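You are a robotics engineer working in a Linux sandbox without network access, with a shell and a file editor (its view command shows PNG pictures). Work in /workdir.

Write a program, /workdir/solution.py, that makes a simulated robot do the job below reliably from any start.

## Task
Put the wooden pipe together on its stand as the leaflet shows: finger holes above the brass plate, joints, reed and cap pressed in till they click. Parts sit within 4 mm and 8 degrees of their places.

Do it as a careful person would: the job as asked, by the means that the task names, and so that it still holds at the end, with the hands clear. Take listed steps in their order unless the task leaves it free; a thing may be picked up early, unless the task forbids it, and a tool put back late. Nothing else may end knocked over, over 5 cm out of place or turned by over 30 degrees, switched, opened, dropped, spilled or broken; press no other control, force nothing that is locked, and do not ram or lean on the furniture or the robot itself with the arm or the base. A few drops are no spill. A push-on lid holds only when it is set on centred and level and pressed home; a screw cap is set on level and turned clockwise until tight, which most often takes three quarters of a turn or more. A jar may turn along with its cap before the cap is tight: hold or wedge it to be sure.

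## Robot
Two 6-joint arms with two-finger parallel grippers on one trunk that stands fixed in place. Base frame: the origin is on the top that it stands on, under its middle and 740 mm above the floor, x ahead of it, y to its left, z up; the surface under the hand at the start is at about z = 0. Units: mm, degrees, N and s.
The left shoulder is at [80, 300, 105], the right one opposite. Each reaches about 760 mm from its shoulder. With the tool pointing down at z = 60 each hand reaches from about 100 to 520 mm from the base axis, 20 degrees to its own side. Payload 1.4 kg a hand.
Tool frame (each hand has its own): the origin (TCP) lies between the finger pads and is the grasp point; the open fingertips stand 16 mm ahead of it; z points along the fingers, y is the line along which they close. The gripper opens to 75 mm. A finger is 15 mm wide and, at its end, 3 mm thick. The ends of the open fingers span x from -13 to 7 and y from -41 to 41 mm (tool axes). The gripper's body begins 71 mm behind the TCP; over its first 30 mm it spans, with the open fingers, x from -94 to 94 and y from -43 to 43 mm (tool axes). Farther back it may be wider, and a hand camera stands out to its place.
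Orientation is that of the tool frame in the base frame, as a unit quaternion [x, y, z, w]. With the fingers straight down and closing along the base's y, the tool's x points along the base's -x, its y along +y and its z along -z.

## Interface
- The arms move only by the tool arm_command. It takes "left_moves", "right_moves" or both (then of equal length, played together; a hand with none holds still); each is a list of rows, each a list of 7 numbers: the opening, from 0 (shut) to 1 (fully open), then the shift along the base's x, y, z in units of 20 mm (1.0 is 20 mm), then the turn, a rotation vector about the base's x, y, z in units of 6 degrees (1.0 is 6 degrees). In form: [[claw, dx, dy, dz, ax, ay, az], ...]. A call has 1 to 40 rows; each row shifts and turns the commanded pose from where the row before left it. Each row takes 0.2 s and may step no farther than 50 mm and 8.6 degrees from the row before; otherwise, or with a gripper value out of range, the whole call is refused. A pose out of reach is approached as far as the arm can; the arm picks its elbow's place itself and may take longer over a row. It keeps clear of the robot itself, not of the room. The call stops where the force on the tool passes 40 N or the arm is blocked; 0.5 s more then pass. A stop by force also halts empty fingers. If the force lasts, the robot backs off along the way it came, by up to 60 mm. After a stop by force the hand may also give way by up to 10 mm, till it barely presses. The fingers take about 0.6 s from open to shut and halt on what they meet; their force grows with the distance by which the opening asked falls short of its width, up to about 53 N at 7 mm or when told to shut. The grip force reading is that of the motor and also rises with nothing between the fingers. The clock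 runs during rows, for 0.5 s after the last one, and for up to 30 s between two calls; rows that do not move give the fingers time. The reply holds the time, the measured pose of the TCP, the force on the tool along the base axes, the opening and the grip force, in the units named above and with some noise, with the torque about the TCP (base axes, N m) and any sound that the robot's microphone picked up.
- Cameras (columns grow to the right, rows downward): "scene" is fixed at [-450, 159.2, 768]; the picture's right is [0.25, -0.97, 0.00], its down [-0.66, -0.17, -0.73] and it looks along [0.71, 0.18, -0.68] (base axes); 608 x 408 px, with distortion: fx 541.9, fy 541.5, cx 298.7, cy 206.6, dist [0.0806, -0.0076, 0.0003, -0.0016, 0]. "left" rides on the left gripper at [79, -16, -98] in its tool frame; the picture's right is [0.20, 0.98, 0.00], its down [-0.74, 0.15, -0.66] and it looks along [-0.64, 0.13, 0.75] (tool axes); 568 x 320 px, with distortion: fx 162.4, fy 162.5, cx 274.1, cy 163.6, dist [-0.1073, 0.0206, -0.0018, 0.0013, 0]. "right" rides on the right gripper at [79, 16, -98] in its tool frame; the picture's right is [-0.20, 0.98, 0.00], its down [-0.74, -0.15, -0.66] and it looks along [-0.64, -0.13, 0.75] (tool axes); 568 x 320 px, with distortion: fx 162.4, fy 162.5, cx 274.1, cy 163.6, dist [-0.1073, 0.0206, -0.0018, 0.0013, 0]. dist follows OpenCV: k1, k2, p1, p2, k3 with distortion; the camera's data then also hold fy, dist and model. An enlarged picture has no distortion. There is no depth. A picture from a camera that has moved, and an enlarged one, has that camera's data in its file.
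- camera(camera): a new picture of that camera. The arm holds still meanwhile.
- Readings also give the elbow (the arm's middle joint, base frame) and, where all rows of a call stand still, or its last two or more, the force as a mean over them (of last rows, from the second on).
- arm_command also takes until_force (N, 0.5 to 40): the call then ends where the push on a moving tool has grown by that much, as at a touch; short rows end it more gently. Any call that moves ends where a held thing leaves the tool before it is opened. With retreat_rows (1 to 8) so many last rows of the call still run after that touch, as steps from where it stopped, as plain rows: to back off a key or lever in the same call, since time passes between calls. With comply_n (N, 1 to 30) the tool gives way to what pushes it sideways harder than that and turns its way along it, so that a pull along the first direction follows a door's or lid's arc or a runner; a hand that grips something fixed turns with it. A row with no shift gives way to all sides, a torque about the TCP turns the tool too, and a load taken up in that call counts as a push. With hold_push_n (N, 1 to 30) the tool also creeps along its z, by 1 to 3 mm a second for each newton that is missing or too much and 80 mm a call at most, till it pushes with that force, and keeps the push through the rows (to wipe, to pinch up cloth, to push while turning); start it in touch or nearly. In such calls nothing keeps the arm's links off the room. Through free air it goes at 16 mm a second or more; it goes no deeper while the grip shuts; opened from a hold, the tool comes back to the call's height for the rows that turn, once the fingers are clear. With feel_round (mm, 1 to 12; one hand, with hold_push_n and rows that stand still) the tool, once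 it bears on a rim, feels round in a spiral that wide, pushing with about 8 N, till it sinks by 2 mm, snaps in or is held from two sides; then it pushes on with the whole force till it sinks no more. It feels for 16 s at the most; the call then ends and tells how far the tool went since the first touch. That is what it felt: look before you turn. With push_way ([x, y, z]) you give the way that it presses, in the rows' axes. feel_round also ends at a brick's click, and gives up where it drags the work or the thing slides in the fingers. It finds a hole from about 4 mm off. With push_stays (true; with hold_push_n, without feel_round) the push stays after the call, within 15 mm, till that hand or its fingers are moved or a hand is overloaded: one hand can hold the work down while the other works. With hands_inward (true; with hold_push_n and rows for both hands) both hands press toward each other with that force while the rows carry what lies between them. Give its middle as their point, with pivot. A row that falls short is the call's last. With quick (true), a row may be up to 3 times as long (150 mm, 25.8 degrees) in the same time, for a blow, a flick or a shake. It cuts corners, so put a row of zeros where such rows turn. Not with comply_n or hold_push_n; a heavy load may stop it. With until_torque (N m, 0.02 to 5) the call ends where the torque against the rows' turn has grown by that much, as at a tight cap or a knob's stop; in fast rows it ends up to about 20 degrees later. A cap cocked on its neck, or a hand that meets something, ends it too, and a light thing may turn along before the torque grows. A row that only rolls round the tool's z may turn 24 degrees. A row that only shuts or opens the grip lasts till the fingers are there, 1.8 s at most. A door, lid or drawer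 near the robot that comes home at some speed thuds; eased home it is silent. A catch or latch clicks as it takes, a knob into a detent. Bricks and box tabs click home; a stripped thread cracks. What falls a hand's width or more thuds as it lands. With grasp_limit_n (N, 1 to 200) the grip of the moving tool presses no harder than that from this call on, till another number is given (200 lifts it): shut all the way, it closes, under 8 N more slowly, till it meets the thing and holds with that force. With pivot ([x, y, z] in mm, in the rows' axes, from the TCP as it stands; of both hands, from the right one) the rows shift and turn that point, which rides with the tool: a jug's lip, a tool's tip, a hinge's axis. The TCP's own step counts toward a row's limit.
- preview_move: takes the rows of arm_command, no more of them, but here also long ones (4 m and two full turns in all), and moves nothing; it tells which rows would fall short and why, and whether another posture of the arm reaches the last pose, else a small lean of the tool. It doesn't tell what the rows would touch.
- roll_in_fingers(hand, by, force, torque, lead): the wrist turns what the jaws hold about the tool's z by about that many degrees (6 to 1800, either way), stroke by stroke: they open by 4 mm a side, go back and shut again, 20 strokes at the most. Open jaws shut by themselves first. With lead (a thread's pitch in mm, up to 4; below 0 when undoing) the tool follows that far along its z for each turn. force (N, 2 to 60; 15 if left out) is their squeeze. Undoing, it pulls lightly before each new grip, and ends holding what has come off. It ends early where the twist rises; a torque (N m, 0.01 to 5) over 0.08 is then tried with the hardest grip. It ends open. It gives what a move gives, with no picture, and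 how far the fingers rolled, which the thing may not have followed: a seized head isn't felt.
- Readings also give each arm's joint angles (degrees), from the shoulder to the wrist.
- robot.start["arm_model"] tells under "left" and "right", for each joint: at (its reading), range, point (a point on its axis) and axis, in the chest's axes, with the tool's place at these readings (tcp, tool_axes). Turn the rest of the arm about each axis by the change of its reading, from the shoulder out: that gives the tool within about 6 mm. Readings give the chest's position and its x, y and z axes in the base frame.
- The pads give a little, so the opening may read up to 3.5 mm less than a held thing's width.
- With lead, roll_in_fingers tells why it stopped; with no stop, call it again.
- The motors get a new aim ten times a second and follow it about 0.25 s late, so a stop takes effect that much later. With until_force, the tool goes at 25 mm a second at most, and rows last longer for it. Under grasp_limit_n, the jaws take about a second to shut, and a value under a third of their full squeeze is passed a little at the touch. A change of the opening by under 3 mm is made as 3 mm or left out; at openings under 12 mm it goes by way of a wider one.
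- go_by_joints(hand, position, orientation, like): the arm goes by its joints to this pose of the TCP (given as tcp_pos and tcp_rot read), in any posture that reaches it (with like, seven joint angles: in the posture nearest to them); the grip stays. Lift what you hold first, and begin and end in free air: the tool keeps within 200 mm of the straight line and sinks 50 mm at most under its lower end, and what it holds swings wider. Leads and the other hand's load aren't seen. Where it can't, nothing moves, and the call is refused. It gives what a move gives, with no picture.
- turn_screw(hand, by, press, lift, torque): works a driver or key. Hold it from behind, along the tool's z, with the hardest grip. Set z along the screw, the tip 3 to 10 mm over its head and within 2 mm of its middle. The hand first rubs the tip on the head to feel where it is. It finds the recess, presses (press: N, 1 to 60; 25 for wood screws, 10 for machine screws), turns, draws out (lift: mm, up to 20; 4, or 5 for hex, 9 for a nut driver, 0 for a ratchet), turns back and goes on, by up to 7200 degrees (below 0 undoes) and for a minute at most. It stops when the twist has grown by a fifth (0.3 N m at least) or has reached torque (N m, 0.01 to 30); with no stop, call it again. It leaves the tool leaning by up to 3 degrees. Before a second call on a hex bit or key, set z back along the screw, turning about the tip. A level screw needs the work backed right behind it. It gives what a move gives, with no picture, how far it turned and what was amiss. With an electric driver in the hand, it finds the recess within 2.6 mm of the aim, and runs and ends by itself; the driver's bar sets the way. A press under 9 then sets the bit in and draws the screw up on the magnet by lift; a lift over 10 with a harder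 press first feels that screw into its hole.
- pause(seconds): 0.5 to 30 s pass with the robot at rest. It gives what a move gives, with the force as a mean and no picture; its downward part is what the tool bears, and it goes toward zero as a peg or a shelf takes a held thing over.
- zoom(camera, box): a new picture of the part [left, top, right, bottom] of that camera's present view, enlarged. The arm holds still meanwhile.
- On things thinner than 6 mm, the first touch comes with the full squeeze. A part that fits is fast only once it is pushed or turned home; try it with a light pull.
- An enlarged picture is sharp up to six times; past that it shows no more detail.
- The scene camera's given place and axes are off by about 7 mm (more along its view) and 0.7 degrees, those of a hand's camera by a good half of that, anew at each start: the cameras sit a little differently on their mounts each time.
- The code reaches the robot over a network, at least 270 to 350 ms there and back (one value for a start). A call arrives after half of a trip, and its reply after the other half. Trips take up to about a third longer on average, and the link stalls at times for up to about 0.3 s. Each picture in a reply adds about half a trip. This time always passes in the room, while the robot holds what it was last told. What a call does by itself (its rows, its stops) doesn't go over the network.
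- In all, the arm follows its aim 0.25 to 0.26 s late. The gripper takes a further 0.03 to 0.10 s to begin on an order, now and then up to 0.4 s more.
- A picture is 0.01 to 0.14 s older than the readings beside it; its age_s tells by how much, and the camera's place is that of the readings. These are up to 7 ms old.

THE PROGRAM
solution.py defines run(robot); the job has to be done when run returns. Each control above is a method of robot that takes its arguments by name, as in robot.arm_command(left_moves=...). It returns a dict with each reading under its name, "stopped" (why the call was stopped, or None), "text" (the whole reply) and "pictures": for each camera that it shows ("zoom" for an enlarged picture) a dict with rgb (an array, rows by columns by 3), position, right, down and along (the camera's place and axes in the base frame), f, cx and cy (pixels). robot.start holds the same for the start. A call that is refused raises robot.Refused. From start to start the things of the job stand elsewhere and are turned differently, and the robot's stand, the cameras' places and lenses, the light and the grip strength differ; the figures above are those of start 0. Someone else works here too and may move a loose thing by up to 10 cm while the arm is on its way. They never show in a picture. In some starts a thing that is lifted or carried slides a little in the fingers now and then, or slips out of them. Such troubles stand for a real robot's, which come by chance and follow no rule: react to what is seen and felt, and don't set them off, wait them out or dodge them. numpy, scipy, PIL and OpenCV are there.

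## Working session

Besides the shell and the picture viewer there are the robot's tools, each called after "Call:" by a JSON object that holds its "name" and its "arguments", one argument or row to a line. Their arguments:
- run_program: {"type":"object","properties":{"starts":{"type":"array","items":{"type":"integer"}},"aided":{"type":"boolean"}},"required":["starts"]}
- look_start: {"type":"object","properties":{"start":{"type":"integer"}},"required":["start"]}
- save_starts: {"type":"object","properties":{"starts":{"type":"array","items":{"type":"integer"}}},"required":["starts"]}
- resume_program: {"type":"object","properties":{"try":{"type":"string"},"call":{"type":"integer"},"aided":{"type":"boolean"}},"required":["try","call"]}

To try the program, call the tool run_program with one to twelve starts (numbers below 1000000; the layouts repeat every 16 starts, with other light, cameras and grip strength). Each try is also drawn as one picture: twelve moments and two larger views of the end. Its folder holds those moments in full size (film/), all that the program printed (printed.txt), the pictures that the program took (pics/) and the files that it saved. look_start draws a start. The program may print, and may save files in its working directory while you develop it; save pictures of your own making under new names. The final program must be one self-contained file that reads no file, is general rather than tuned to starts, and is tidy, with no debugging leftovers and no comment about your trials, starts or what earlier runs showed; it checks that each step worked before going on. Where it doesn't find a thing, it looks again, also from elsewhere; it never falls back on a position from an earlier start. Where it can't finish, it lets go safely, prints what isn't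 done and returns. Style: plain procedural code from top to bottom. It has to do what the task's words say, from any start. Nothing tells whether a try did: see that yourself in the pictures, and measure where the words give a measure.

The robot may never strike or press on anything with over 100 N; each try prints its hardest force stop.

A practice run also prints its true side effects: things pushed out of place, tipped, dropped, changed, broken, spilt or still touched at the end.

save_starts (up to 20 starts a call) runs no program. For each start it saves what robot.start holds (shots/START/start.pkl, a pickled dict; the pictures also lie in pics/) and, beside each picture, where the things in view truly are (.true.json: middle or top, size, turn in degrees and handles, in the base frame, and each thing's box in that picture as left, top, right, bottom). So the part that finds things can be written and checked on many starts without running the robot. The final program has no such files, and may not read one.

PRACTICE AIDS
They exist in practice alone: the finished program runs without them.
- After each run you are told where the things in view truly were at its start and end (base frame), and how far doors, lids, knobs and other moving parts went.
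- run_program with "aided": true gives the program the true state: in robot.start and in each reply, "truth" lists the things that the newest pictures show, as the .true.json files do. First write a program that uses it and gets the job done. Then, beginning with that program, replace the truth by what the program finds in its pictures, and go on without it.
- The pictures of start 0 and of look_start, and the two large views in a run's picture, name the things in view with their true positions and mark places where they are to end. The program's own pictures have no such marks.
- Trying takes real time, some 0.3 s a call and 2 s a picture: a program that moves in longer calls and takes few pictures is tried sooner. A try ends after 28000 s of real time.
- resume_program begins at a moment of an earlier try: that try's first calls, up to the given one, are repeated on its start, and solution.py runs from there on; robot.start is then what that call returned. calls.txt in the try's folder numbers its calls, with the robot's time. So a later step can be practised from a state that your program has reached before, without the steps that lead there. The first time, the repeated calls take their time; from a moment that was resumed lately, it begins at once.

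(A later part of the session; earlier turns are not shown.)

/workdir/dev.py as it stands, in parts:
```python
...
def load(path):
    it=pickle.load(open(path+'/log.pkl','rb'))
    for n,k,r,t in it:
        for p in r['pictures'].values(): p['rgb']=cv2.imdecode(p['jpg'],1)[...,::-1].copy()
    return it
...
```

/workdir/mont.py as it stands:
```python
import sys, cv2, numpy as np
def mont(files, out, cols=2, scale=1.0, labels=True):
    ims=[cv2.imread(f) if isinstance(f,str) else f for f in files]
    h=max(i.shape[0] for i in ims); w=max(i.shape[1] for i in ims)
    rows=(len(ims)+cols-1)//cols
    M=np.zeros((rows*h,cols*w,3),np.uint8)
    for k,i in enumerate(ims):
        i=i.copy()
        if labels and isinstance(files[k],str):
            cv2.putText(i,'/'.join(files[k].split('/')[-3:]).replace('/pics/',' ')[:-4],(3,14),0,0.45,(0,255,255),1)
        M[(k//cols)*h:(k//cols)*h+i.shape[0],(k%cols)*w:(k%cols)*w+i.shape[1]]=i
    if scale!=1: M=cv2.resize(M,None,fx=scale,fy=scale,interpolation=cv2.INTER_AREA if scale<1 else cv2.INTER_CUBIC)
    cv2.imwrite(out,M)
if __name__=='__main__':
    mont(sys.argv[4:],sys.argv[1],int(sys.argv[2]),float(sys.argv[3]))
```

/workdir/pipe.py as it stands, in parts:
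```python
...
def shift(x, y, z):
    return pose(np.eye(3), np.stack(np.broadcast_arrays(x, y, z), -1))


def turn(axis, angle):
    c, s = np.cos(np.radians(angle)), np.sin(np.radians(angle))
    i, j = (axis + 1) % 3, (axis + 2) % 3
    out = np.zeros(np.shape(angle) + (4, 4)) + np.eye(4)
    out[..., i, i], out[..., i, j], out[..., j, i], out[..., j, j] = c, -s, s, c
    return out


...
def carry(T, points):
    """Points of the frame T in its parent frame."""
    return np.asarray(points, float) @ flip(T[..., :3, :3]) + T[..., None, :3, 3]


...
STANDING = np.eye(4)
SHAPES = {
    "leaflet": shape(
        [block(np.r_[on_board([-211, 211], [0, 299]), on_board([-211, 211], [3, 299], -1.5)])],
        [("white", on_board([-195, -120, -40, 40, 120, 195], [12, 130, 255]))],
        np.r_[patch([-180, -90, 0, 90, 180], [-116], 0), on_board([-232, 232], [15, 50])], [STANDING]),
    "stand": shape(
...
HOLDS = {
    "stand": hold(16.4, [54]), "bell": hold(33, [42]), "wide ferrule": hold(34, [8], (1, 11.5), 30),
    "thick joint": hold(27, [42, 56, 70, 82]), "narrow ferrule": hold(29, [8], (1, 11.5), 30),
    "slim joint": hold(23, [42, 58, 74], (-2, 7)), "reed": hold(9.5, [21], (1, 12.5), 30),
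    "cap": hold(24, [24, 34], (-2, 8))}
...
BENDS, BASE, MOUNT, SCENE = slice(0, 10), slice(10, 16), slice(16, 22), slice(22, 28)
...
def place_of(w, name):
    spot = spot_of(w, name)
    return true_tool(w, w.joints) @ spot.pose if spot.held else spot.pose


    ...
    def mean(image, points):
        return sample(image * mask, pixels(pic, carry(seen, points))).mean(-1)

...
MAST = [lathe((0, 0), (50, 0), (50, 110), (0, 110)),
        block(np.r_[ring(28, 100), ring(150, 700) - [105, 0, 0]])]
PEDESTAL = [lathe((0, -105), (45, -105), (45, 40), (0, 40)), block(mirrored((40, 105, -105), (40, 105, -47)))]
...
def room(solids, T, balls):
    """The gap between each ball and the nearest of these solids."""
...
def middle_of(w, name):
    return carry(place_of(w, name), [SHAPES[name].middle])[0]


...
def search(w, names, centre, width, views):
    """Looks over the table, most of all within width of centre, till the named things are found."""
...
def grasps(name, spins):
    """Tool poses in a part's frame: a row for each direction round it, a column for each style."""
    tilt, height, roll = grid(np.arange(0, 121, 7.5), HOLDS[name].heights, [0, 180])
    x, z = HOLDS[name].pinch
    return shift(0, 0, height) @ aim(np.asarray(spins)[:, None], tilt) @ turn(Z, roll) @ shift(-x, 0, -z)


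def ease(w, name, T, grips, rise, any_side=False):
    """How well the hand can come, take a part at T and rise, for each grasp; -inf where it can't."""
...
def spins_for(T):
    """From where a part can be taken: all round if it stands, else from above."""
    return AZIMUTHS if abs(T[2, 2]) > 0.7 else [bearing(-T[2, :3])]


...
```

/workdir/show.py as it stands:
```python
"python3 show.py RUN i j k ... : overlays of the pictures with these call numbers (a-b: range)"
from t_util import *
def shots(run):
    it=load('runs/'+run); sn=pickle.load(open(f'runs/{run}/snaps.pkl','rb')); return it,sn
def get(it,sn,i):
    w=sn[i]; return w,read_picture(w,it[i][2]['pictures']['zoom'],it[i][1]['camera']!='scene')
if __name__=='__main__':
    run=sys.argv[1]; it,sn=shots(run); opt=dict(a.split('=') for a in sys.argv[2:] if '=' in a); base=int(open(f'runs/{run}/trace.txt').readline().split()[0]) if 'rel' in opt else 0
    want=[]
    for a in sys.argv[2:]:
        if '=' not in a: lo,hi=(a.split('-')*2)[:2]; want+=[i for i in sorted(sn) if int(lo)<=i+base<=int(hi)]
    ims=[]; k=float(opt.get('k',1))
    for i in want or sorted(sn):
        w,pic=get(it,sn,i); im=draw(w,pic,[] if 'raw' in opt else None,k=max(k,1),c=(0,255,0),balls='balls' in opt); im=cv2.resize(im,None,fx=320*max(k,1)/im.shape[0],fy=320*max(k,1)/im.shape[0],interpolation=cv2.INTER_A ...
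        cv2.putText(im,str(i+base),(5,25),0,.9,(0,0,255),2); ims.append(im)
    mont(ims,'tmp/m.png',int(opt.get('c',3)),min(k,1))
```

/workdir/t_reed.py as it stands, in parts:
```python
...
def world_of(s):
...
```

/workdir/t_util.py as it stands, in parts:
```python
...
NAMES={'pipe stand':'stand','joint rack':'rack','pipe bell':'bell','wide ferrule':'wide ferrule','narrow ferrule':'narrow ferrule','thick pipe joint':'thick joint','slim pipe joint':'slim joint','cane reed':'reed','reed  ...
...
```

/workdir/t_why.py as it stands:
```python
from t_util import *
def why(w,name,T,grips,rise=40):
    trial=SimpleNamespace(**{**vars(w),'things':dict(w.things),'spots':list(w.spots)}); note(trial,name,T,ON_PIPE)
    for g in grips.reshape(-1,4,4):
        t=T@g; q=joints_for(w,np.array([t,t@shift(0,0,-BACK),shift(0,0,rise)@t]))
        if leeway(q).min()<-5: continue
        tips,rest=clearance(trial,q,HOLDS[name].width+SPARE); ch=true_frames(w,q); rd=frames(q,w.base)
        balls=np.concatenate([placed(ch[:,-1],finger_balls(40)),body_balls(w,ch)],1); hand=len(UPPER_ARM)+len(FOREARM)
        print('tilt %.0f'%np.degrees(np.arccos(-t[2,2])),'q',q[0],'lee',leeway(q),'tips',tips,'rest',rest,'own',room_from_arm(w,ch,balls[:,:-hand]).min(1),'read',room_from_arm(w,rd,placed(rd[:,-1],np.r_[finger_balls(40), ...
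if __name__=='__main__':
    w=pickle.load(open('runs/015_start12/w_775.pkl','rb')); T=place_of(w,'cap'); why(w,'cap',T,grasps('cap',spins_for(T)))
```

```bash
cd /workdir && cat > t_area.py <<'EOF'
"where loose things can be taken"
from t_reed import *
import pipe,time
def area(name,rest,yaws=(0,),xs=range(-60,261,20),ys=range(-520,1,20),**k):
    w,tr=world_of(8); w.things={}
    out=[]
    for x in xs[::-1]:
        line=''
        for y in ys[::-1]:
            n=0
            P0=shift(x,y,0)
            c=carry(P0@rest,SHAPES[name].corners); b=np.c_[c,np.zeros(len(c))]
            if min(room(PEDESTAL,w.base,b).min(),room(MAST,np.eye(4),b).min())<5: line+=' '; continue
            for yaw in yaws:
                T=P0@turn(Z,yaw)@rest; n+=np.isfinite(ease(w,name,T,grasps(name,spins_for(T)),40,**k)).any()
            line+='#' if n==len(yaws) else '.' if n==0 else str(n)
        out.append('%4d '%x+line)
    return out
if __name__=='__main__':
    t=time.time()
    A=area('narrow ferrule',STANDING)
    HOLDS['narrow ferrule'].heights=[8,10.5,13]
    B=area('narrow ferrule',STANDING)
    C=area('cap',SHAPES['cap'].rests[0],range(0,180,30)); D=area('thick joint',SHAPES['thick joint'].rests[0],range(0,180,30)); E=area('bell',STANDING)
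    for r in zip(A,B,C,D,E): print(*r,sep=' |')
    print(time.time()-t)
EOF
OMP_NUM_THREADS=1 python3 t_area.py
```

```text
 260 ########################### | 260 ########################### | 260 ########################### | 260 ########################### | 260 ###########################
 240 ########################### | 240 ########################### | 240 ########################### | 240 ########################### | 240 ###########################
 220 ########################### | 220 ########################### | 220 ########################### | 220 ########################### | 220 ###########################
 200 ########################### | 200 ########################### | 200 ########################### | 200 ########################### | 200 ###########################
 180 ########################### | 180 ########################### | 180 ########################### | 180 ########################### | 180 ###########################
 160 ########################### | 160 ########################### | 160 ########################### | 160 ##############   ########## | 160 ###########################
 140 ########################### | 140 ########################### | 140 ###########443221134####### | 140 #########             ##### | 140 ##########           ######
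 120 ##############   ..######## | 120 ##############   ..######## | 120 #########             ##### | 120 #########             ##### | 120 ########               ####
 100 #########             ##### | 100 #########             ##### | 100 4445####5             ##### | 100   45#####             ##### | 100 ########               ####
  80 #########             ##### |  80 #########             ##### |  80   3355554             5#### |  80    4555#5             ##### |  80   ######               ####
  60   #######             ##### |  60   #######             ##### |  60    334552             5#### |  60     35553             5#### |  60     ####               ####
  40    ######             ##### |  40    ######             ##### |  40     32443             5#### |  40     33443             5#### |  40      ###               ####
  20     #####             ##### |  20     #####             ##### |  20     22555             ##### |  20     32555             ##### |  20      ###               ####
   0     ########..   ..######## |   0     ########..   ..######## |   0     24455             ##### |   0     24455             ##### |   0      ###               ####
 -20     ############...######## | -20     ############..######### | -20     24555#4311111..35###### | -20     2455#             ##### | -20      #####           ######
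 -40    ######################## | -40    ######################## | -40     255####53222113######## | -40     355####522   22######## | -40      ######################
 -60   ######################### | -60   ######################### | -60    145#####543212345####### | -60     45#####543212345####### | -60     #######################
229.58873772621155
```

```bash
cd /workdir && python3 - <<'EOF'
from t_why import *
w=pickle.load(open('runs/015_start13/w_468.pkl','rb')); n='narrow ferrule'; T=place_of(w,n); print(w.errors[BASE])
g=grasps(n,AZIMUTHS).reshape(-1,4,4)
import io,contextlib,re
f=io.StringIO()
with contextlib.redirect_stdout(f): why(w,n,T,g)
L=f.getvalue().split('\n')[:-1]
def key(l):
    v=lambda k: min(map(float,re.search(k+r' \[(.*?)\]',l).group(1).split()))
    return -min(v('rest'),v('lee'),v('tips')*3+4)
for l in sorted(L,key=key)[:8]: print(l)
EOF
python3 show.py 015_start13 405,408,411,414 c=2 k=1 raw=1 >/dev/null 2>&1 || python3 show.py 015_start13 405-411 c=2 k=1 raw=1
```

```text
[ 7.8 -0.6 -0.7 -0.2 -0.6 -0.0]
tilt 23 q [  5.2  -8.4 146.7  63.1  11.2 -21.6] lee [ 24.9  13.5  13.3] tips [  0.6  30.6  29.0] rest [-6.4 -0.8 -3.7] own [-14.4  -8.8  -9.1] read [ 8.0 14.0 -0.6] wr [ 162.7  179.1  163.4] about [ 15.5  22.1  21.5]
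tilt 30 q [-42.5   6.6 138.0  66.1  -1.2   8.3] lee [ 21.9  11.2  11.2] tips [-0.2 27.2 28.2] rest [-7.2 11.3 -3.5] own [-11.7   3.3  -8.0] read [-0.6 14.8  0.2] wr [ 204.0  227.1  204.8] about [ 19.6  46.0  46.5]
tilt 30 q [ 14.4  -1.5 146.1  63.7  14.4 -21.1] lee [ 24.3  13.0  12.6] tips [-0.2 27.2 28.2] rest [-7.8  1.1 -7.5] own [-11.6  -6.9  -7.2] read [ 5.7 16.2 -2.3] wr [ 169.6  190.7  170.3] about [ 12.7  44.5  45.0]
tilt 30 q [  7.7   0.8 144.0  64.2  13.0 -18.1] lee [ 23.8  12.7  12.4] tips [-0.2 27.2 28.2] rest [-9.2 -0.7 -4.4] own [-17.2  -8.7 -12.4] read [  8.0  24.0   5.2] wr [ 178.8  200.5  179.6] about [ 10.7  22.5  21.8]
tilt 38 q [-49.6  14.4 135.4  68.3  -3.7  10.2] lee [ 19.7   9.2   9.5] tips [-0.8 23.7 27.5] rest [-9.5 19.8 -8.0] own [-0.4 12.8  0.6] read [-2.6 12.1 -1.9] wr [ 215.9  243.7  216.7] about [ 25.8  58.5  53.0]
tilt 30 q [-36.3   7.1 137.6  66.3   0.6   4.9] lee [ 21.7  11.0  11.1] tips [-0.2 27.2 28.2] rest [-9.6  7.3 -5.8] own [-17.6  -0.7 -13.8] read [  1.9  20.1   2.7] wr [ 206.0  229.2  206.8] about [ 10.5  24.9  24.5]
tilt 23 q [-41.9  -2.2 141.6  63.9  -0.7   9.3] lee [ 24.1  13.1  13.0] tips [  0.6  30.6  29.0] rest [-10.0   4.4  -3.6] own [-18.0  -3.6 -11.6] read [-0.3 11.6  0.4] wr [ 186.4  204.2  187.1] about [ 29.0  46.1  45.9]
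tilt 30 q [-48.8   5.8 138.9  65.8  -3.0  11.6] lee [ 22.2  11.4  11.4] tips [-0.2 27.2 28.2] rest [-10.3  15.1  -7.7] own [-5.5  7.5 -1.7] read [-3.0  9.7 -1.7] wr [ 200.6  223.5  201.3] about [ 34.5  62.7  62.5]
```

View /workdir/tmp/m.png

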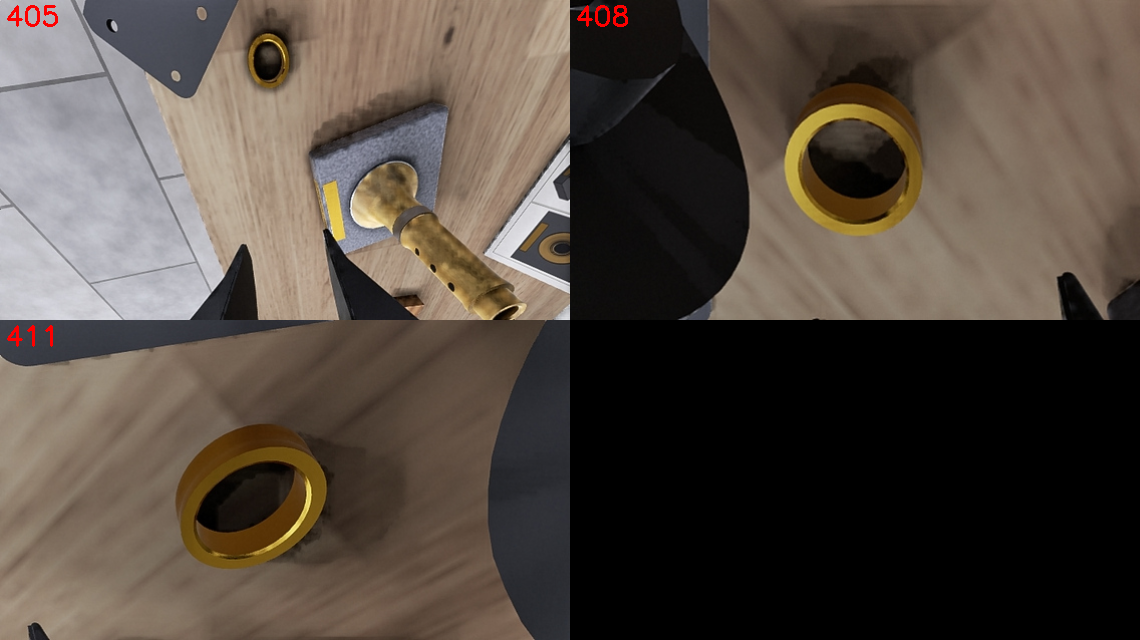

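```bash
cd /workdir && cat t_moved.py; python3 t_moved.py 015; python3 t_moved.py 013 | grep -v "^013_start[0-9]*$" | head; sed -n 1,330p runs/015_start12/trace.txt | grep -v "travel\|recheck.*surprise [0-9]\.\|lower\|miss" | cut -c1-150 | sed -n 1,175p
```

```text
"python3 t_moved.py 013 : things that jumped away from the hand"
from t_util import *
import glob
for run in sorted(glob.glob('runs/%s_*'%sys.argv[1]),key=lambda r:int(r.split('start')[1])):
    it=pickle.load(open(run+'/log.pkl','rb')); last={}; out=[]; h=[k for n,a,r,t in it if n=='arm_command' for k in a if k.endswith('_moves')][0][:-6]; tcp=[]
    for i,(n,a,r,t) in enumerate(it):
        if h+'_tcp_pos' in r: tcp.append((i,np.array(r[h+'_tcp_pos']),r[h+'_width']))
        if 'left the tool' in r['text'] or 'thud' in r['text']: out.append('%d DROP'%i)
        for x in r.get('truth') or []:
            nm=NAMES[x['name']]; c=np.array(x['centre'])
            if nm in last and np.linalg.norm(c-last[nm][1])>8:
                near=min(np.linalg.norm(p-last[nm][1]) for j,p,wd in tcp if j>=last[nm][0]-3 or j==tcp[-1][0])
                if near>65: out.append('%d-%d %s %s (hand %.0f)'%(last[nm][0],i,nm,(c-last[nm][1]).astype(int),near))
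            last[nm]=(i,c)
    print(run[5:],'; '.join(out))
015_start1 227 DROP
015_start2 586-587 bell [-4 -2 31] (hand 170); 586-587 wide ferrule [-4 -2 31] (hand 144); 586-587 thick joint [-4 -2 30] (hand 101); 594-595 bell [ 6  1 -9] (hand 164); 594-595 wide ferrule [ 5  1 -9] (hand 138); 594-595 thick joint [ 4  1 -9] (hand 95); 829-830 slim joint [ 2 -8 -1] (hand 112)
015_start8 
015_start9 221-222 bell [ 65  18   0] (hand 102)
015_start12 95-96 stand [ 36 -50   0] (hand 115); 96-97 stand [ 11 -16   0] (hand 108)
015_start13 151 DROP; 213 DROP; 213-214 thick joint [ 11 -31   0] (hand 191); 214-215 thick joint [ 15 -38   0] (hand 200)
015_start14 572-573 narrow ferrule [-10  -9   1] (hand 106); 579-580 slim joint [ 9  7  0] (hand 84); 581 DROP
015_start15 
013_start0 545-546 slim joint [-9 -2  0] (hand 84)
013_start1 
013_start2 
013_start3 
013_start4 60-61 bell [ -1 -54   0] (hand 107)
013_start5 394-395 narrow ferrule [-8  4 -1] (hand 82); 462-463 slim joint [-4 -7  0] (hand 346)
013_start6 
013_start7 335 DROP; 335-336 slim joint [-9 -5 -4] (hand 226)
013_start8 83-84 reed [ -59 -110    3] (hand 74); 83-84 cap [ -64  -76 -238] (hand 78); 84-85 cap [ -73 -119 -372] (hand 297); 85-86 cap [ -36  -37 -130] (hand 691)
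013_start9 
   1    0.0 seek leaflet 1.76 0.81 0.55 0.57 0.69 T[605.2 148.4   0.0]
   1    0.0 seek rack 1.80 0.83 0.53 0.63 1.00 T[226.0  87.1   0.0]
   1    0.0 seek stand 2.10 0.91 0.68 0.73 1.00 T[315.9 500.3   0.0]
   1    0.0 seek bell 1.92 0.80 0.60 0.74 1.00 T[555.8 441.9   0.0]
   1    0.0 survey([385.9 357.6  -0.0])
   2    4.4   search([leaflet,stand],[385.9 357.6  -0.0],250,20)
   2    4.4    -> True
   2    4.4   calibrate()
   4    6.8     go_look([315.9 501.1  34.5],260,fn) -> True
   5    6.8     observe(<pic>) -> [stand,bell]
   5    6.8     seek wide ferrule 0.47 0.19 0.15 0.19 1.00 T[293.5 654.3   0.0]
   7   14.6     go_look([306.5 506.7  34.5],260,fn) -> True
   8   14.6     observe(<pic>) -> [stand]
   8   14.6     seek thick joint 0.88 0.42 0.37 0.13 0.92 T[ -4.9 962.0  15.9]
   8   14.6     seek cap 1.31 0.69 0.47 0.22 0.88 T[-22.8 942.1  12.0]
   8   14.6     seek wide ferrule 0.47 0.22 0.05 0.29 1.00 T[353.8 670.3   0.0]
   8   14.6     seek narrow ferrule 0.61 0.42 0.17 0.02 1.00 T[199.7 677.8   0.0]
  10   23.6     go_look([306.5 511.9  34.5],260,fn) -> True
  11   23.6     observe(<pic>) -> [stand,bell]
  11   23.6     seek thick joint 0.35 0.23 0.07 0.08 0.84 T[251.1 407.9  15.9]
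  11   23.6     seek wide ferrule 0.54 0.25 0.11 0.25 1.00 T[239.2 589.2   0.0]
  11   23.6     seek narrow ferrule 2.06 0.82 0.75 0.71 1.00 T[222.6 440.9   0.0]
  13   31.2     go_look([306.5 513.1  34.5],260,fn) -> True
  14   31.2     observe(<pic>) -> [stand,bell]
  14   31.2     seek wide ferrule 0.52 0.26 0.08 0.25 1.00 T[264.1 609.4   0.0]
  16   36.0     go_look([307.5 512.3  34.5],260,fn) -> True
  17   36.0     observe(<pic>) -> [stand,narrow ferrule]
  17   36.0     seek thick joint 0.35 0.21 0.13 0.03 1.00 T[130.5 443.9  15.9]
  17   36.0     seek wide ferrule 0.54 0.24 0.11 0.27 0.98 T[230.1 576.2   0.0]
  19   40.7     go_look([307.0 511.7  34.5],260,fn) -> True
  20   40.7     observe(<pic>) -> [stand,bell]
  20   40.7     seek wide ferrule 0.53 0.23 0.10 0.28 1.00 T[328.1 665.2   0.0]
  22   45.4     go_look([306.8 511.6  34.6],260,fn) -> True
  23   45.4     observe(<pic>) -> [stand,bell]
  23   45.4     seek wide ferrule 0.53 0.22 0.13 0.26 0.92 T[198.7 529.3   0.0]
  25   52.3     go_look([306.3 511.9  34.6],260,fn) -> True
  26   52.3     observe(<pic>) -> [stand]
  26   52.3     seek wide ferrule 0.56 0.25 0.13 0.26 1.00 T[296.3 633.1   0.0]
  26   52.3     twins stand 17.56 13.99 13.01 12.98
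  26   52.3    -> True
  26   52.3   search({..},[385.9 357.6  -0.0],300,20)
  28   62.7     go_look([400.0 360.0   0.0],280,fn) -> True
  29   62.7     observe(<pic>) -> [stand,bell]
  29   62.7     seek thick joint 1.85 0.82 0.68 0.50 0.92 T[360.1 247.3  15.9]
  29   62.7     seek wide ferrule 0.31 0.20 0.03 0.11 0.93 T[697.9 344.6   0.0]
  31   70.2     go_look([240.0 440.0   0.0],280,fn) -> True
  32   70.2     observe(<pic>) -> [stand,narrow ferrule]
  32   70.2     seek wide ferrule 1.90 0.59 0.75 0.80 1.00 T[214.5 360.7   0.0]
  34   76.9     go_look([209.3  93.0  12.0],280,fn) -> True
  35   76.9     observe(<pic>) -> [thick joint,leaflet]
  35   76.9     seek slim joint 0.80 0.37 0.16 0.37 1.00 T[224.2 106.0   7.0]
  35   76.9     seek reed 1.41 0.82 0.58 0.00 1.00 T[190.5  32.1  11.0]
  37   80.8     go_look([209.3  92.3  12.0],280,fn) -> True
  38   80.8     observe(<pic>) -> [stand,thick joint,wide ferrule,leaflet]
  38   80.8     seek slim joint 1.59 0.80 0.64 0.21 1.00 T[205.3  87.5   7.0]
  38   80.8     seek reed 1.60 0.87 0.58 0.21 0.84 T[190.2  30.3  11.0]
  38   80.8    -> True
  38   80.8   inspect(rack)
  40   85.4     go_look([209.1  91.8  12.0],219.86,fn) -> True
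  43   89.3     go_look([204.5  87.2  12.0],219.86,fn) -> True
  44   89.3    -> True
  44   89.3   inspect(cap)
  47  102.8     go_look([ -4.3 908.8  12.0],159.11,fn) -> True
  48  102.8     recheck cap hand FAIL 0.14 0.13 193
  50  109.3     go_look([ -4.3 908.8  12.0],159.11,fn) -> True
  51  109.3     recheck cap hand FAIL 0.07 0.08 208
  53  111.9     go_look([ -4.3 908.8  12.0],159.11,fn) -> True
  54  111.9     recheck cap hand FAIL 0.16 0.15 161
  54  111.9    -> False
  54  111.9   forget(cap)
  54  111.9   inspect(slim joint)
  57  125.5     go_look([204.1  87.6  60.5],184.09,fn) -> True
  58  125.5     holes slim joint 281 1.20 0.31 4
  60  129.6     go_look([203.8  87.8  60.5],184.09,fn) -> True
  61  129.6     holes slim joint 281 1.25 0.40 4
  61  129.6     holes at -80.67 yaw -140.91 stand 35.31
  61  129.6    -> True
  61  129.6   inspect(reed)
  63  132.7     go_look([188.9  31.2  32.5],152.29,fn) -> True
  66  135.7     go_look([189.3  31.6  32.4],152.29,fn) -> True
  67  135.7     twins reed 3.49 3.28 1.89 1.86 2.18 3.15
  67  135.7    -> True
  67  135.7   search({..},[385.9 357.6  -0.0],300,20)
  69  145.1     go_look([400.0 360.0   0.0],280,fn) -> True
  70  145.1     observe(<pic>) -> [stand,thick joint,bell]
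  70  145.1     seek cap 0.67 0.33 0.19 0.22 1.00 T[458.9 789.6  12.0]
  72  151.3     go_look([360.0 200.0   0.0],280,fn) -> True
  73  151.3     observe(<pic>) -> [stand,thick joint,wide ferrule]
  75  155.4     go_look([560.0 200.0   0.0],280,fn) -> True
  76  155.4     observe(<pic>) -> [leaflet]
  78  160.9     go_look([240.0 520.0   0.0],280,fn) -> True
  79  160.9     observe(<pic>) -> [stand,bell,narrow ferrule]
  81  168.9     go_look([200.0 160.0   0.0],280,fn) -> True
  82  168.9     observe(<pic>) -> [rack,thick joint,slim joint]
  84  173.8     go_look([520.0 120.0   0.0],280,fn) -> True
  85  173.8     observe(<pic>) -> [leaflet]
  87  176.7     go_look([560.0 440.0   0.0],280,fn) -> True
  88  176.7     observe(<pic>) -> [bell,leaflet]
  90  181.9     go_look([120.0 400.0   0.0],280,fn) -> True
  91  181.9     observe(<pic>) -> [stand,thick joint,wide ferrule,narrow ferrule]
  93  188.4     go_look([560.0 160.0   0.0],280,fn) -> True
  94  188.4     observe(<pic>) -> [leaflet]
  96  193.1     go_look([320.0 560.0   0.0],280,fn) -> True
  97  193.1     observe(<pic>) -> [thick joint,bell,wide ferrule,narrow ferrule]
  99  200.7     go_look([480.0  80.0   0.0],280,fn) -> True
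 100  200.7     observe(<pic>) -> [leaflet]
 100  200.7     seek cap 1.06 0.47 0.32 0.38 0.96 T[413.5 144.6  12.0]
 102  208.6     go_look([280.0 520.0   0.0],280,fn) -> True
 103  208.6     observe(<pic>) -> []
 103  208.6     seek cap 0.90 0.34 0.48 0.11 0.89 T[ 55.3 887.6  12.0]
 105  215.1     go_look([600.0 200.0   0.0],280,fn) -> True
 106  215.1     observe(<pic>) -> [leaflet]
 108  220.4     go_look([160.0 160.0   0.0],280,fn) -> True
 109  220.4     observe(<pic>) -> [rack,thick joint,slim joint]
 109  220.4     seek cap 1.75 0.63 0.63 0.69 1.00 T[ 77.6 161.4  12.0]
 109  220.4    -> True
 109  220.4   inspect(cap)
 111  225.3     go_look([ 66.6 137.4  12.0],159.11,fn) -> True
 114  231.2     go_look([ 66.6 136.3  11.9],159.11,fn) -> True
 115  231.2     twins cap 4.30 3.48
 115  231.2    -> True
 115  231.2   search({..},[385.9 357.6  -0.0],300,20)
 115  231.2    -> True
 115  231.2  -> True
 115  231.2 CHECKPOINT 115 make_room
 115  231.2 make_room()
 115  231.2  -> True
 115  231.2 CHECKPOINT 115 fit_part
 115  231.2 fit_part(bell)
 115  231.2   fetch(bell)
 115  231.2     locate(bell)
 115  231.2       inspect(bell)
 117  239.5         go_look([545.1 452.5  32.0],177.50,fn) -> True
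 120  244.8         go_look([545.1 452.5  32.0],177.50,fn) -> True
 121  244.8        -> True
 121  244.8      -> True
 121  244.8     plan bell -3.19 pick -1.47 put -1.72 spin 140 az 10 tilt 52.50 roll 0 h 42 feasible 101 289
 121  244.8     bring(bell,<ns>)
 121  244.8       take(bell,T[ 4.0 -3.3 43.5])
 130  256.9         gripped 32.50 [-0.1  0.5  0.7 -0.0 -0.0  0.1]
 130  256.9        -> True
 137  263.7       insert(bell,-94.68)
 137  263.7         line_up(bell,-94.68,75.00)
 138  263.7           recheck stand hand FAIL 0.18 0.22 107
 139  263.7           recheck stand scene FAIL 0.10 0.22 163
 139  263.7          -> False
 139  263.7        -> False
 140  267.4       set_down(bell,T[544.2 452.8  -0.0])
 151  282.6     locate(stand)
 151  282.6       inspect(stand)
 153  286.2         go_look([302.7 511.0  34.9],219.66,fn) -> True
 154  286.2         recheck stand hand FAIL 0.19 0.38 292
 156  291.2         go_look([302.7 511.0  34.9],219.66,fn) -> True
 157  291.2         recheck stand hand FAIL 0.17 0.37 252
 159  294.0         go_look([302.7 511.0  34.9],219.66,fn) -> True
 160  294.0         recheck stand hand FAIL 0.17 0.38 268
 160  294.0        -> False
 160  294.0       forget(stand)
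 160  294.0       search({..},[302.9 511.1   0.4],240,14)
 162  297.2         go_look([320.0 520.0   0.0],280,fn) -> True
 163  297.2         observe(<pic>) -> []
 163  297.2         seek stand 0.47 0.25 0.08 0.20 0.63 T[374.2 776.0   0.0]
 165  300.6         go_look([240.0 400.0   0.0],280,fn) -> True
 166  300.6         observe(<pic>) -> [thick joint,wide ferrule,narrow ferrule]
 166  300.6         seek stand 2.11 0.85 0.79 0.67 0.88 T[352.2 441.0   0.0]
 166  300.6        -> True
 166  300.6       inspect(stand)
 168  306.3         go_look([352.3 441.3  34.5],219.66,fn) -> True
 171  309.9         go_look([352.2 442.3  34.4],219.66,fn) -> True
 172  309.9         twins stand 4.39 3.42 3.27 3.44
 172  309.9        -> True
 172  309.9      -> True
 172  309.9     locate(bell)
 172  309.9       inspect(bell)
 174  314.4         go_look([544.4 452.7  32.0],177.50,fn) -> True
```

```bash
cd /workdir && awk '$1>=558 && $1<=680' runs/015_start2/trace.txt | grep -v "travel.*True" | cut -c1-170 | head -150
```

```text
 558  841.5     TEXT heard: snap
 558  841.5     bear 22.50 [ -0.0  -0.1 -24.1  -0.1   0.2   0.1] F [ 0.0 -0.7 22.3] w 22.80 True
 559  846.4     eased [  4.0   4.7 -12.6   1.5  -1.4  -0.0] F [-3.6 -2.3  3.8]
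 559  846.4   leave_on_pipe(slim joint)
 561  850.3   fetch(slim joint)
 561  850.3     locate(slim joint)
 561  850.3       inspect(slim joint)
 563  854.3         go_look([397.0 559.3 213.0],184.09,fn) -> True
 564  854.3         recheck slim joint hand FAIL 0.69 0.69 186
 566  861.0         go_look([397.0 559.3 213.0],184.09,fn) -> True
 567  861.0         recheck slim joint hand FAIL 0.70 0.70 195
 569  863.8         go_look([397.0 559.3 213.0],184.09,fn) -> True
 570  863.8         recheck slim joint hand 1.08 1.08 189 surprise 2.97 [-0.8  1.0 -0.4 -1.6  2.3  0.1]
 570  863.8        -> True
 570  863.8      -> True
 570  863.8     measure_facing([slim joint])
 572  868.6       go_look([398.4 561.7 212.9],170,fn) -> True
 573  868.6       recheck slim joint hand 1.21 1.30 201 surprise 27.84 [-3.7 -5.3  1.2 -2.0  1.7  0.0]
 573  868.6       holes slim joint 0 1.49 0.76 4
 573  868.6       holes at 0.02 yaw 60.33 stand 115.86
 574  868.6       recheck slim joint scene 1.42 1.43 201 surprise 5.64 [-0.1 -0.8 -0.1 -0.6  0.1 -0.0]
 574  868.6       holes slim joint 156 0.01 0.20 4
 576  871.6       go_look([398.4 561.7 212.9],170,fn) -> True
 577  871.6       recheck slim joint hand 1.28 1.28 200 surprise 0.67 [-0.1 -0.3  0.2 -0.0 -0.0  0.0]
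 577  871.6       holes slim joint 0 1.47 0.81 4
 577  871.6       holes at -0.12 yaw 60.21 stand 115.85
 578  871.6       recheck slim joint scene 1.43 1.44 201 surprise 3.27 [-0.1 -0.2 -0.0 -0.2  0.1 -0.0]
 578  871.6       holes slim joint 0 0.00 -0.48 0
 578  871.6       yaws [60.3 60.2] stand 115.85
 578  871.6     plan slim joint -0.89 pick -0.33 put -0.56 spin 340 az 340 tilt 75.00 roll 0 h 74 feasible 348 340
 578  871.6     bring(slim joint,<ns>)
 578  871.6       take(slim joint,T[-6.8  2.5 73.9])
 582  880.2         recheck slim joint hand 1.12 1.14 141 surprise 0.86 [-0.0  0.1 -0.1 -0.0 -0.1 -0.0]
 586  886.4         gripped 22.20 [ 0.1 -0.1  0.3  0.0 -0.3  0.1]
 586  886.4        -> True
 588  888.7       recheck slim joint hand 1.02 1.02 137 surprise 1.35 [ 3.9  3.2  0.3  1.4 -1.7 -0.0]
 591  890.9       recheck slim joint hand 0.99 1.09 137 surprise 0.06 [-0.1  0.0 -0.0  0.1 -0.0 -0.0]
 592  890.9       recheck slim joint scene FAIL 0 0 16
 592  890.9       insert(slim joint,61.23)
 592  890.9         line_up(slim joint,61.23,113.00)
 593  890.9           recheck slim joint hand 0.88 0.92 70 surprise 0.40 [-0.1 -0.0  0.0 -0.0  0.1 -0.0]
 593  890.9           recheck thick joint hand FAIL 0.16 0.34 73
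 594  890.9           recheck slim joint scene FAIL 0 0 17
 594  890.9           recheck thick joint scene 0.57 1.01 155 surprise 10.41 [ 0.0 -0.0  0.1 -0.0  0.0 -0.0]
 594  890.9           miss [ 0.7 -1.6 -9.3 -0.2 -0.8 -0.1]
 598  897.0           recheck slim joint hand 0.85 0.95 65 surprise 0.31 [-0.2 -0.1 -0.0 -0.1  0.1  0.0]
 598  897.0           recheck thick joint hand FAIL 0.25 0.73 72
 599  897.0           recheck slim joint scene FAIL 0 0 None
 599  897.0           recheck thick joint scene 0.92 1.02 143 surprise 4.85 [ 0.1 -0.1  0.0 -0.0 -0.1 -0.0]
 599  897.0           miss [-0.1 -0.1  0.0 -0.2  0.1  0.1]
 600  899.4          -> True
 606  906.2         lower [-0.5  1.3 15.5  0.2  0.0  0.0] F [ 1.9  0.3 -0.7]
 607  907.5         lower [ 0.2  1.1 11.9  0.1  0.0  0.0] F [ 0.7  0.3 -1.0]
 608  908.7         lower [-0.2  0.4  5.1  0.1 -0.0 -0.0] F [ 2.3  1.4 -0.3]
 609  910.2         lower [-0.4  0.9  2.4  0.2 -0.3 -0.0] F [2.4 0.1 0.8]
 610  911.4         lower [ 0.8  0.8  1.7  0.4 -0.8 -0.1] F [1.4 0.8 1.0]
 611  913.0         bear 2.50 [-0.1 -0.1 -1.2 -0.2  0.1 -0.1] F [0.8 1.4 3.1] w 22.50 True
 612  915.5         eased [ 0.9  2.6 -0.5  0.3 -0.3 -0.2] F [ 0.3 -1.3  1.5]
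 612  915.5         inserted slim joint 91.02 [0.0 0.0]
 612  915.5        -> True
 612  915.5       leave_on_pipe(slim joint)
 614  919.4   inspect(slim joint,20)
 616  923.0     go_look([396.9 561.8 214.6],184.09,fn) -> True
 617  923.0     recheck slim joint hand 1.30 1.30 172 surprise 7.08 [-3.9 -3.5 -1.5 -0.5  4.3  0.0]
 619  928.6     go_look([397.0 558.7 213.0],184.09,fn) -> True
 620  928.6     recheck slim joint hand 1.28 1.21 171 surprise 13.26 [ 1.4 -0.1  1.0 -0.3 -3.0 -0.0]
 620  928.6    -> True
 620  928.6   on pipe slim joint [0.5 0.4 0.9] tilt 0.28
 620  928.6   CHECKPOINT 620 face
 620  928.6   face(thick joint)
 620  928.6     measure_facing([thick joint])
 622  931.9       go_look([395.4 558.0 123.6],170,fn) -> True
 623  931.9       recheck thick joint hand 1.43 1.56 147 surprise 2.85 [ 0.1 -0.0 -0.1 -0.0  0.0  0.0]
 623  931.9       holes thick joint 0 1.49 0.73 3
 623  931.9       holes at 0.22 yaw 61.45 stand 115.86
 624  931.9       recheck thick joint scene 1.63 1.62 106 surprise 0.36 [ 0.0 -0.0  0.0  0.0  0.0 -0.0]
 624  931.9       holes thick joint 157 0.04 0.21 3
 626  935.8       go_look([395.4 558.0 123.6],170,fn) -> True
 627  935.8       recheck thick joint hand 1.38 1.46 148 surprise 1.67 [-0.1 -0.2  0.2  0.0 -0.0 -0.0]
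 627  935.8       holes thick joint 0 1.39 0.89 3
 627  935.8       holes at 0.36 yaw 61.81 stand 115.86
 628  935.8       recheck thick joint scene 1.61 1.60 105 surprise 1.02 [ 0.0  0.0  0.0  0.0  0.0 -0.0]
 628  935.8       holes thick joint 0 0.00 -0.48 0
 628  935.8       yaws [61.5 61.8] stand 115.86
 628  935.8     facing error 54.23
 628  935.8     stroke(thick joint,54.23)
 628  935.8       stroke 54.23 2.00 az 310 tilt 75.00
 628  935.8       take(thick joint,T[-3.4  4.1 41.4])
 632  947.9         recheck thick joint hand 1.19 1.29 121 surprise 0.90 [-0.1  0.1  0.0  0.0 -0.0  0.0]
 635  953.2         gripped 28.50 [ 0.4 -0.1  0.2  0.1  0.0 -0.1]
 635  953.2        -> True
 640  962.5       turned [-0.2  0.1  0.1 -0.0 -0.4 -0.1] F [-0.2 -1.6  3.3]
 642  966.4      -> True
 642  966.4     measure_facing([thick joint])
 644  974.2       go_look([395.1 557.9 123.9],170,fn) -> True
 645  974.2       recheck thick joint hand 1.06 1.06 103 surprise 1.27 [ 1.6 -1.2 -0.4 -1.9 -0.2 -0.0]
 645  974.2       holes thick joint 0 0.00 0.01 0
 646  974.2       recheck thick joint scene 1.65 1.62 112 surprise 2.92 [-0.2  0.4  0.1  0.5  0.2  0.0]
 646  974.2       holes thick joint 104 0.01 0.22 3
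 648  977.2       go_look([395.1 557.9 123.9],170,fn) -> True
 649  977.2       recheck thick joint hand 1.10 1.10 109 surprise 1.00 [-0.0 -0.3  0.3 -0.0  0.1 -0.0]
 649  977.2       holes thick joint 0 0.00 0.00 0
 650  977.2       recheck thick joint scene 1.59 1.60 117 surprise 2.37 [-0.1  0.1 -0.1  0.1  0.1  0.0]
 650  977.2       holes thick joint 137 0.03 0.56 3
 650  977.2       yaws [] stand 115.87
 650  977.2     facing error 0.06
 650  977.2    -> True
 650  977.2  -> True
 650  977.2 CHECKPOINT 650 fit_part
 650  977.2 fit_part(reed)
 650  977.2   turn_aside(60,120)
 650  977.2     stroke(thick joint,-48.50)
 650  977.2       stroke -48.50 1.89 az 310 tilt 75.00
 650  977.2       take(thick joint,T[-3.4  4.1 41.4])
 654  986.8         recheck thick joint hand 1.22 1.30 125 surprise 1.79 [-0.1  0.1 -0.0  0.1 -0.1 -0.0]
 655  986.8         recheck thick joint scene 1.62 1.64 96 surprise 1.81 [-0.0  0.1  0.0  0.0  0.1  0.0]
 658  992.6         gripped 28.50 [ 0.0  0.6 -0.2  0.2  0.0  0.3]
 658  992.6        -> True
 663 1001.5       turned [ 0.1  1.4  0.9  0.4 -0.0 -0.0] F [2.2 1.2 0.6]
 665 1005.1      -> True
 665 1005.1   fetch(reed)
 665 1005.1     locate(reed)
 665 1005.1       inspect(reed)
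 667 1013.2         go_look([93.4 78.3 32.6],152.29,fn) -> True
 668 1013.2         recheck reed hand 1.47 1.49 158 surprise 0.21 [ 0.0  0.0 -0.0  0.0  0.0 -0.1]
 670 1016.1         go_look([93.4 78.3 32.6],152.29,fn) -> True
 671 1016.1         recheck reed hand 1.54 1.54 147 surprise 0.99 [-0.1  0.0 -0.0 -0.0 -0.0  0.0]
 671 1016.1         twins reed 3.56 2.78 2.34 2.01 1.86 2.97
 671 1016.1        -> True
 671 1016.1      -> True
 671 1016.1     plan reed -4.71 pick -2.03 put -1.80 spin 20 az 350 tilt 52.50 roll 0 h 21 feasible 46 51
 671 1016.1     stroke(reed,30.00)
 671 1016.1       stroke 30.00 0.94 az 350 tilt 30.00
 671 1016.1       take(reed,T[-5.3  0.9 32.3])
 675 1024.7         recheck reed hand 1.49 1.49 185 surprise 0.67 [ 0.0 -0.1  0.0  0.0  0.0  0.0]
 676 1024.7         recheck reed scene 1.61 1.61 68 surprise 0.30 [ 0.0 -0.0 -0.0  0.0  0.0  0.0]
```

```bash
cd /workdir && python3 - <<'EOF'
from t_util import *
import glob
for run in sorted(glob.glob('runs/015_*'))+sorted(glob.glob('runs/013_*')):
    it=pickle.load(open(run+'/log.pkl','rb')); c=sorted(int(f.split('w_')[1][:-4]) for f in glob.glob(run+'/w_*.pkl'))[1]
    w=pickle.load(open(f'{run}/w_{c}.pkl','rb')); k={}
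    for n,a,r,t in it[:c]:
        for x in r.get('truth') or []: k.setdefault(NAMES[x['name']],x)
    N=[n for n in ('rack','bell','wide ferrule','narrow ferrule','thick joint','cap') if n in k and n in w.things]
    a=np.array([middle_of(w,n)[:2] for n in N])-w.base[:2,3]; b=np.array([k[n]['centre'][:2] for n in N])-w.base[:2,3]
    ok=np.linalg.norm(a-b,axis=1)<30; a,b=a[ok],b[ok]
    u,v=b-b.mean(0),a-a.mean(0); ang=np.arctan2((u[:,0]*v[:,1]-u[:,1]*v[:,0]).sum(),(u*v).sum()); R=turn(Z,np.degrees(ang))[:2,:2]
    print(run[5:],'gauge at base',a.mean(0)-R@b.mean(0),'turn %.1f'%np.degrees(ang),'BASE',w.errors[BASE],'yaw off %.1f'%w.errors[0])
EOF
```

```text
015_start1 gauge at base [ 3.8 -3.2] turn 0.2 BASE [-6.5 -0.7 -1.2  0.1 -1.1  0.0] yaw off 0.4
015_start12 gauge at base [ 1.3 -1.8] turn 0.0 BASE [ 6.1 -2.6 -2.6 -0.4 -1.3 -0.0] yaw off -0.2
015_start13 gauge at base [ 5.7 -0.8] turn 0.2 BASE [ 6.3 -1.3 -0.8 -0.2 -0.6 -0.0] yaw off -0.5
015_start14 gauge at base [-0.4 -0.1] turn -0.1 BASE [ 6.6 -0.1 -3.6 -0.5 -0.3 -0.0] yaw off -0.6
015_start15 gauge at base [ 7.6 -4.6] turn -0.1 BASE [-7.5  0.8  3.2 -0.3 -0.2  0.0] yaw off 0.2
015_start2 gauge at base [ 6.2  0.4] turn 0.1 BASE [-3.1 -1.0 -0.6 -0.1 -1.0 -0.0] yaw off -0.5
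015_start8 gauge at base [10.7 -1.0] turn -0.1 BASE [-12.9  -0.5   3.8  -0.8  -1.2  -0.0] yaw off 0.0
015_start9 gauge at base [-1.2 -5.2] turn -0.2 BASE [-3.3  1.9 -2.5 -0.0 -0.4  0.0] yaw off 0.2
013_start0 gauge at base [-8.3 -1.5] turn 0.3 BASE [ 3.9 -0.8 -5.2 -0.2 -0.6 -0.0] yaw off -0.1
013_start1 gauge at base [ 3.9 -2.8] turn 0.0 BASE [-6.6 -1.4  0.2  0.1 -1.0  0.0] yaw off 0.4
013_start10 gauge at base [ 7.9  0.5] turn 0.2 BASE [-9.4 -3.8  3.1 -0.3 -0.4 -0.0] yaw off -0.1
013_start11 gauge at base [ 2.7 -1.2] turn 0.2 BASE [ 5.3 -0.5 -2.2 -0.3 -0.4 -0.0] yaw off -0.2
013_start2 gauge at base [ 4.9  0.4] turn 0.1 BASE [-4.1 -1.2 -0.3 -0.1 -1.0 -0.0] yaw off -0.4
013_start3 gauge at base [ 7.1 -0.4] turn 0.3 BASE [ 5.1 -0.6 -2.4 -0.2 -0.7 -0.0] yaw off -0.0
013_start4 gauge at base [ 3.5 -2.1] turn -0.4 BASE [ 9.4 -0.6 -5.5 -0.0 -0.9 -0.0] yaw off -0.8
013_start5 gauge at base [-5.0  0.0] turn -0.3 BASE [ 6.9  0.1 -7.6  0.2 -1.2 -0.0] yaw off -0.2
013_start6 gauge at base [ 7.2 -1.0] turn -0.1 BASE [-2.8 -0.9 -0.1 -0.1 -0.8  0.0] yaw off 0.3
013_start7 gauge at base [-1.6 -2.4] turn 0.1 BASE [-9.9  1.8  2.2 -0.0 -1.0  0.0] yaw off 1.1
013_start8 gauge at base [ 7.6 -4.2] turn -0.3 BASE [-12.3   0.5   4.8  -0.8  -1.2  -0.0] yaw off -1.6
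013_start9 gauge at base [-1.2 -4.7] turn -0.2 BASE [-3.8  1.9 -0.7 -0.0 -0.4  0.0] yaw off 0.3
```

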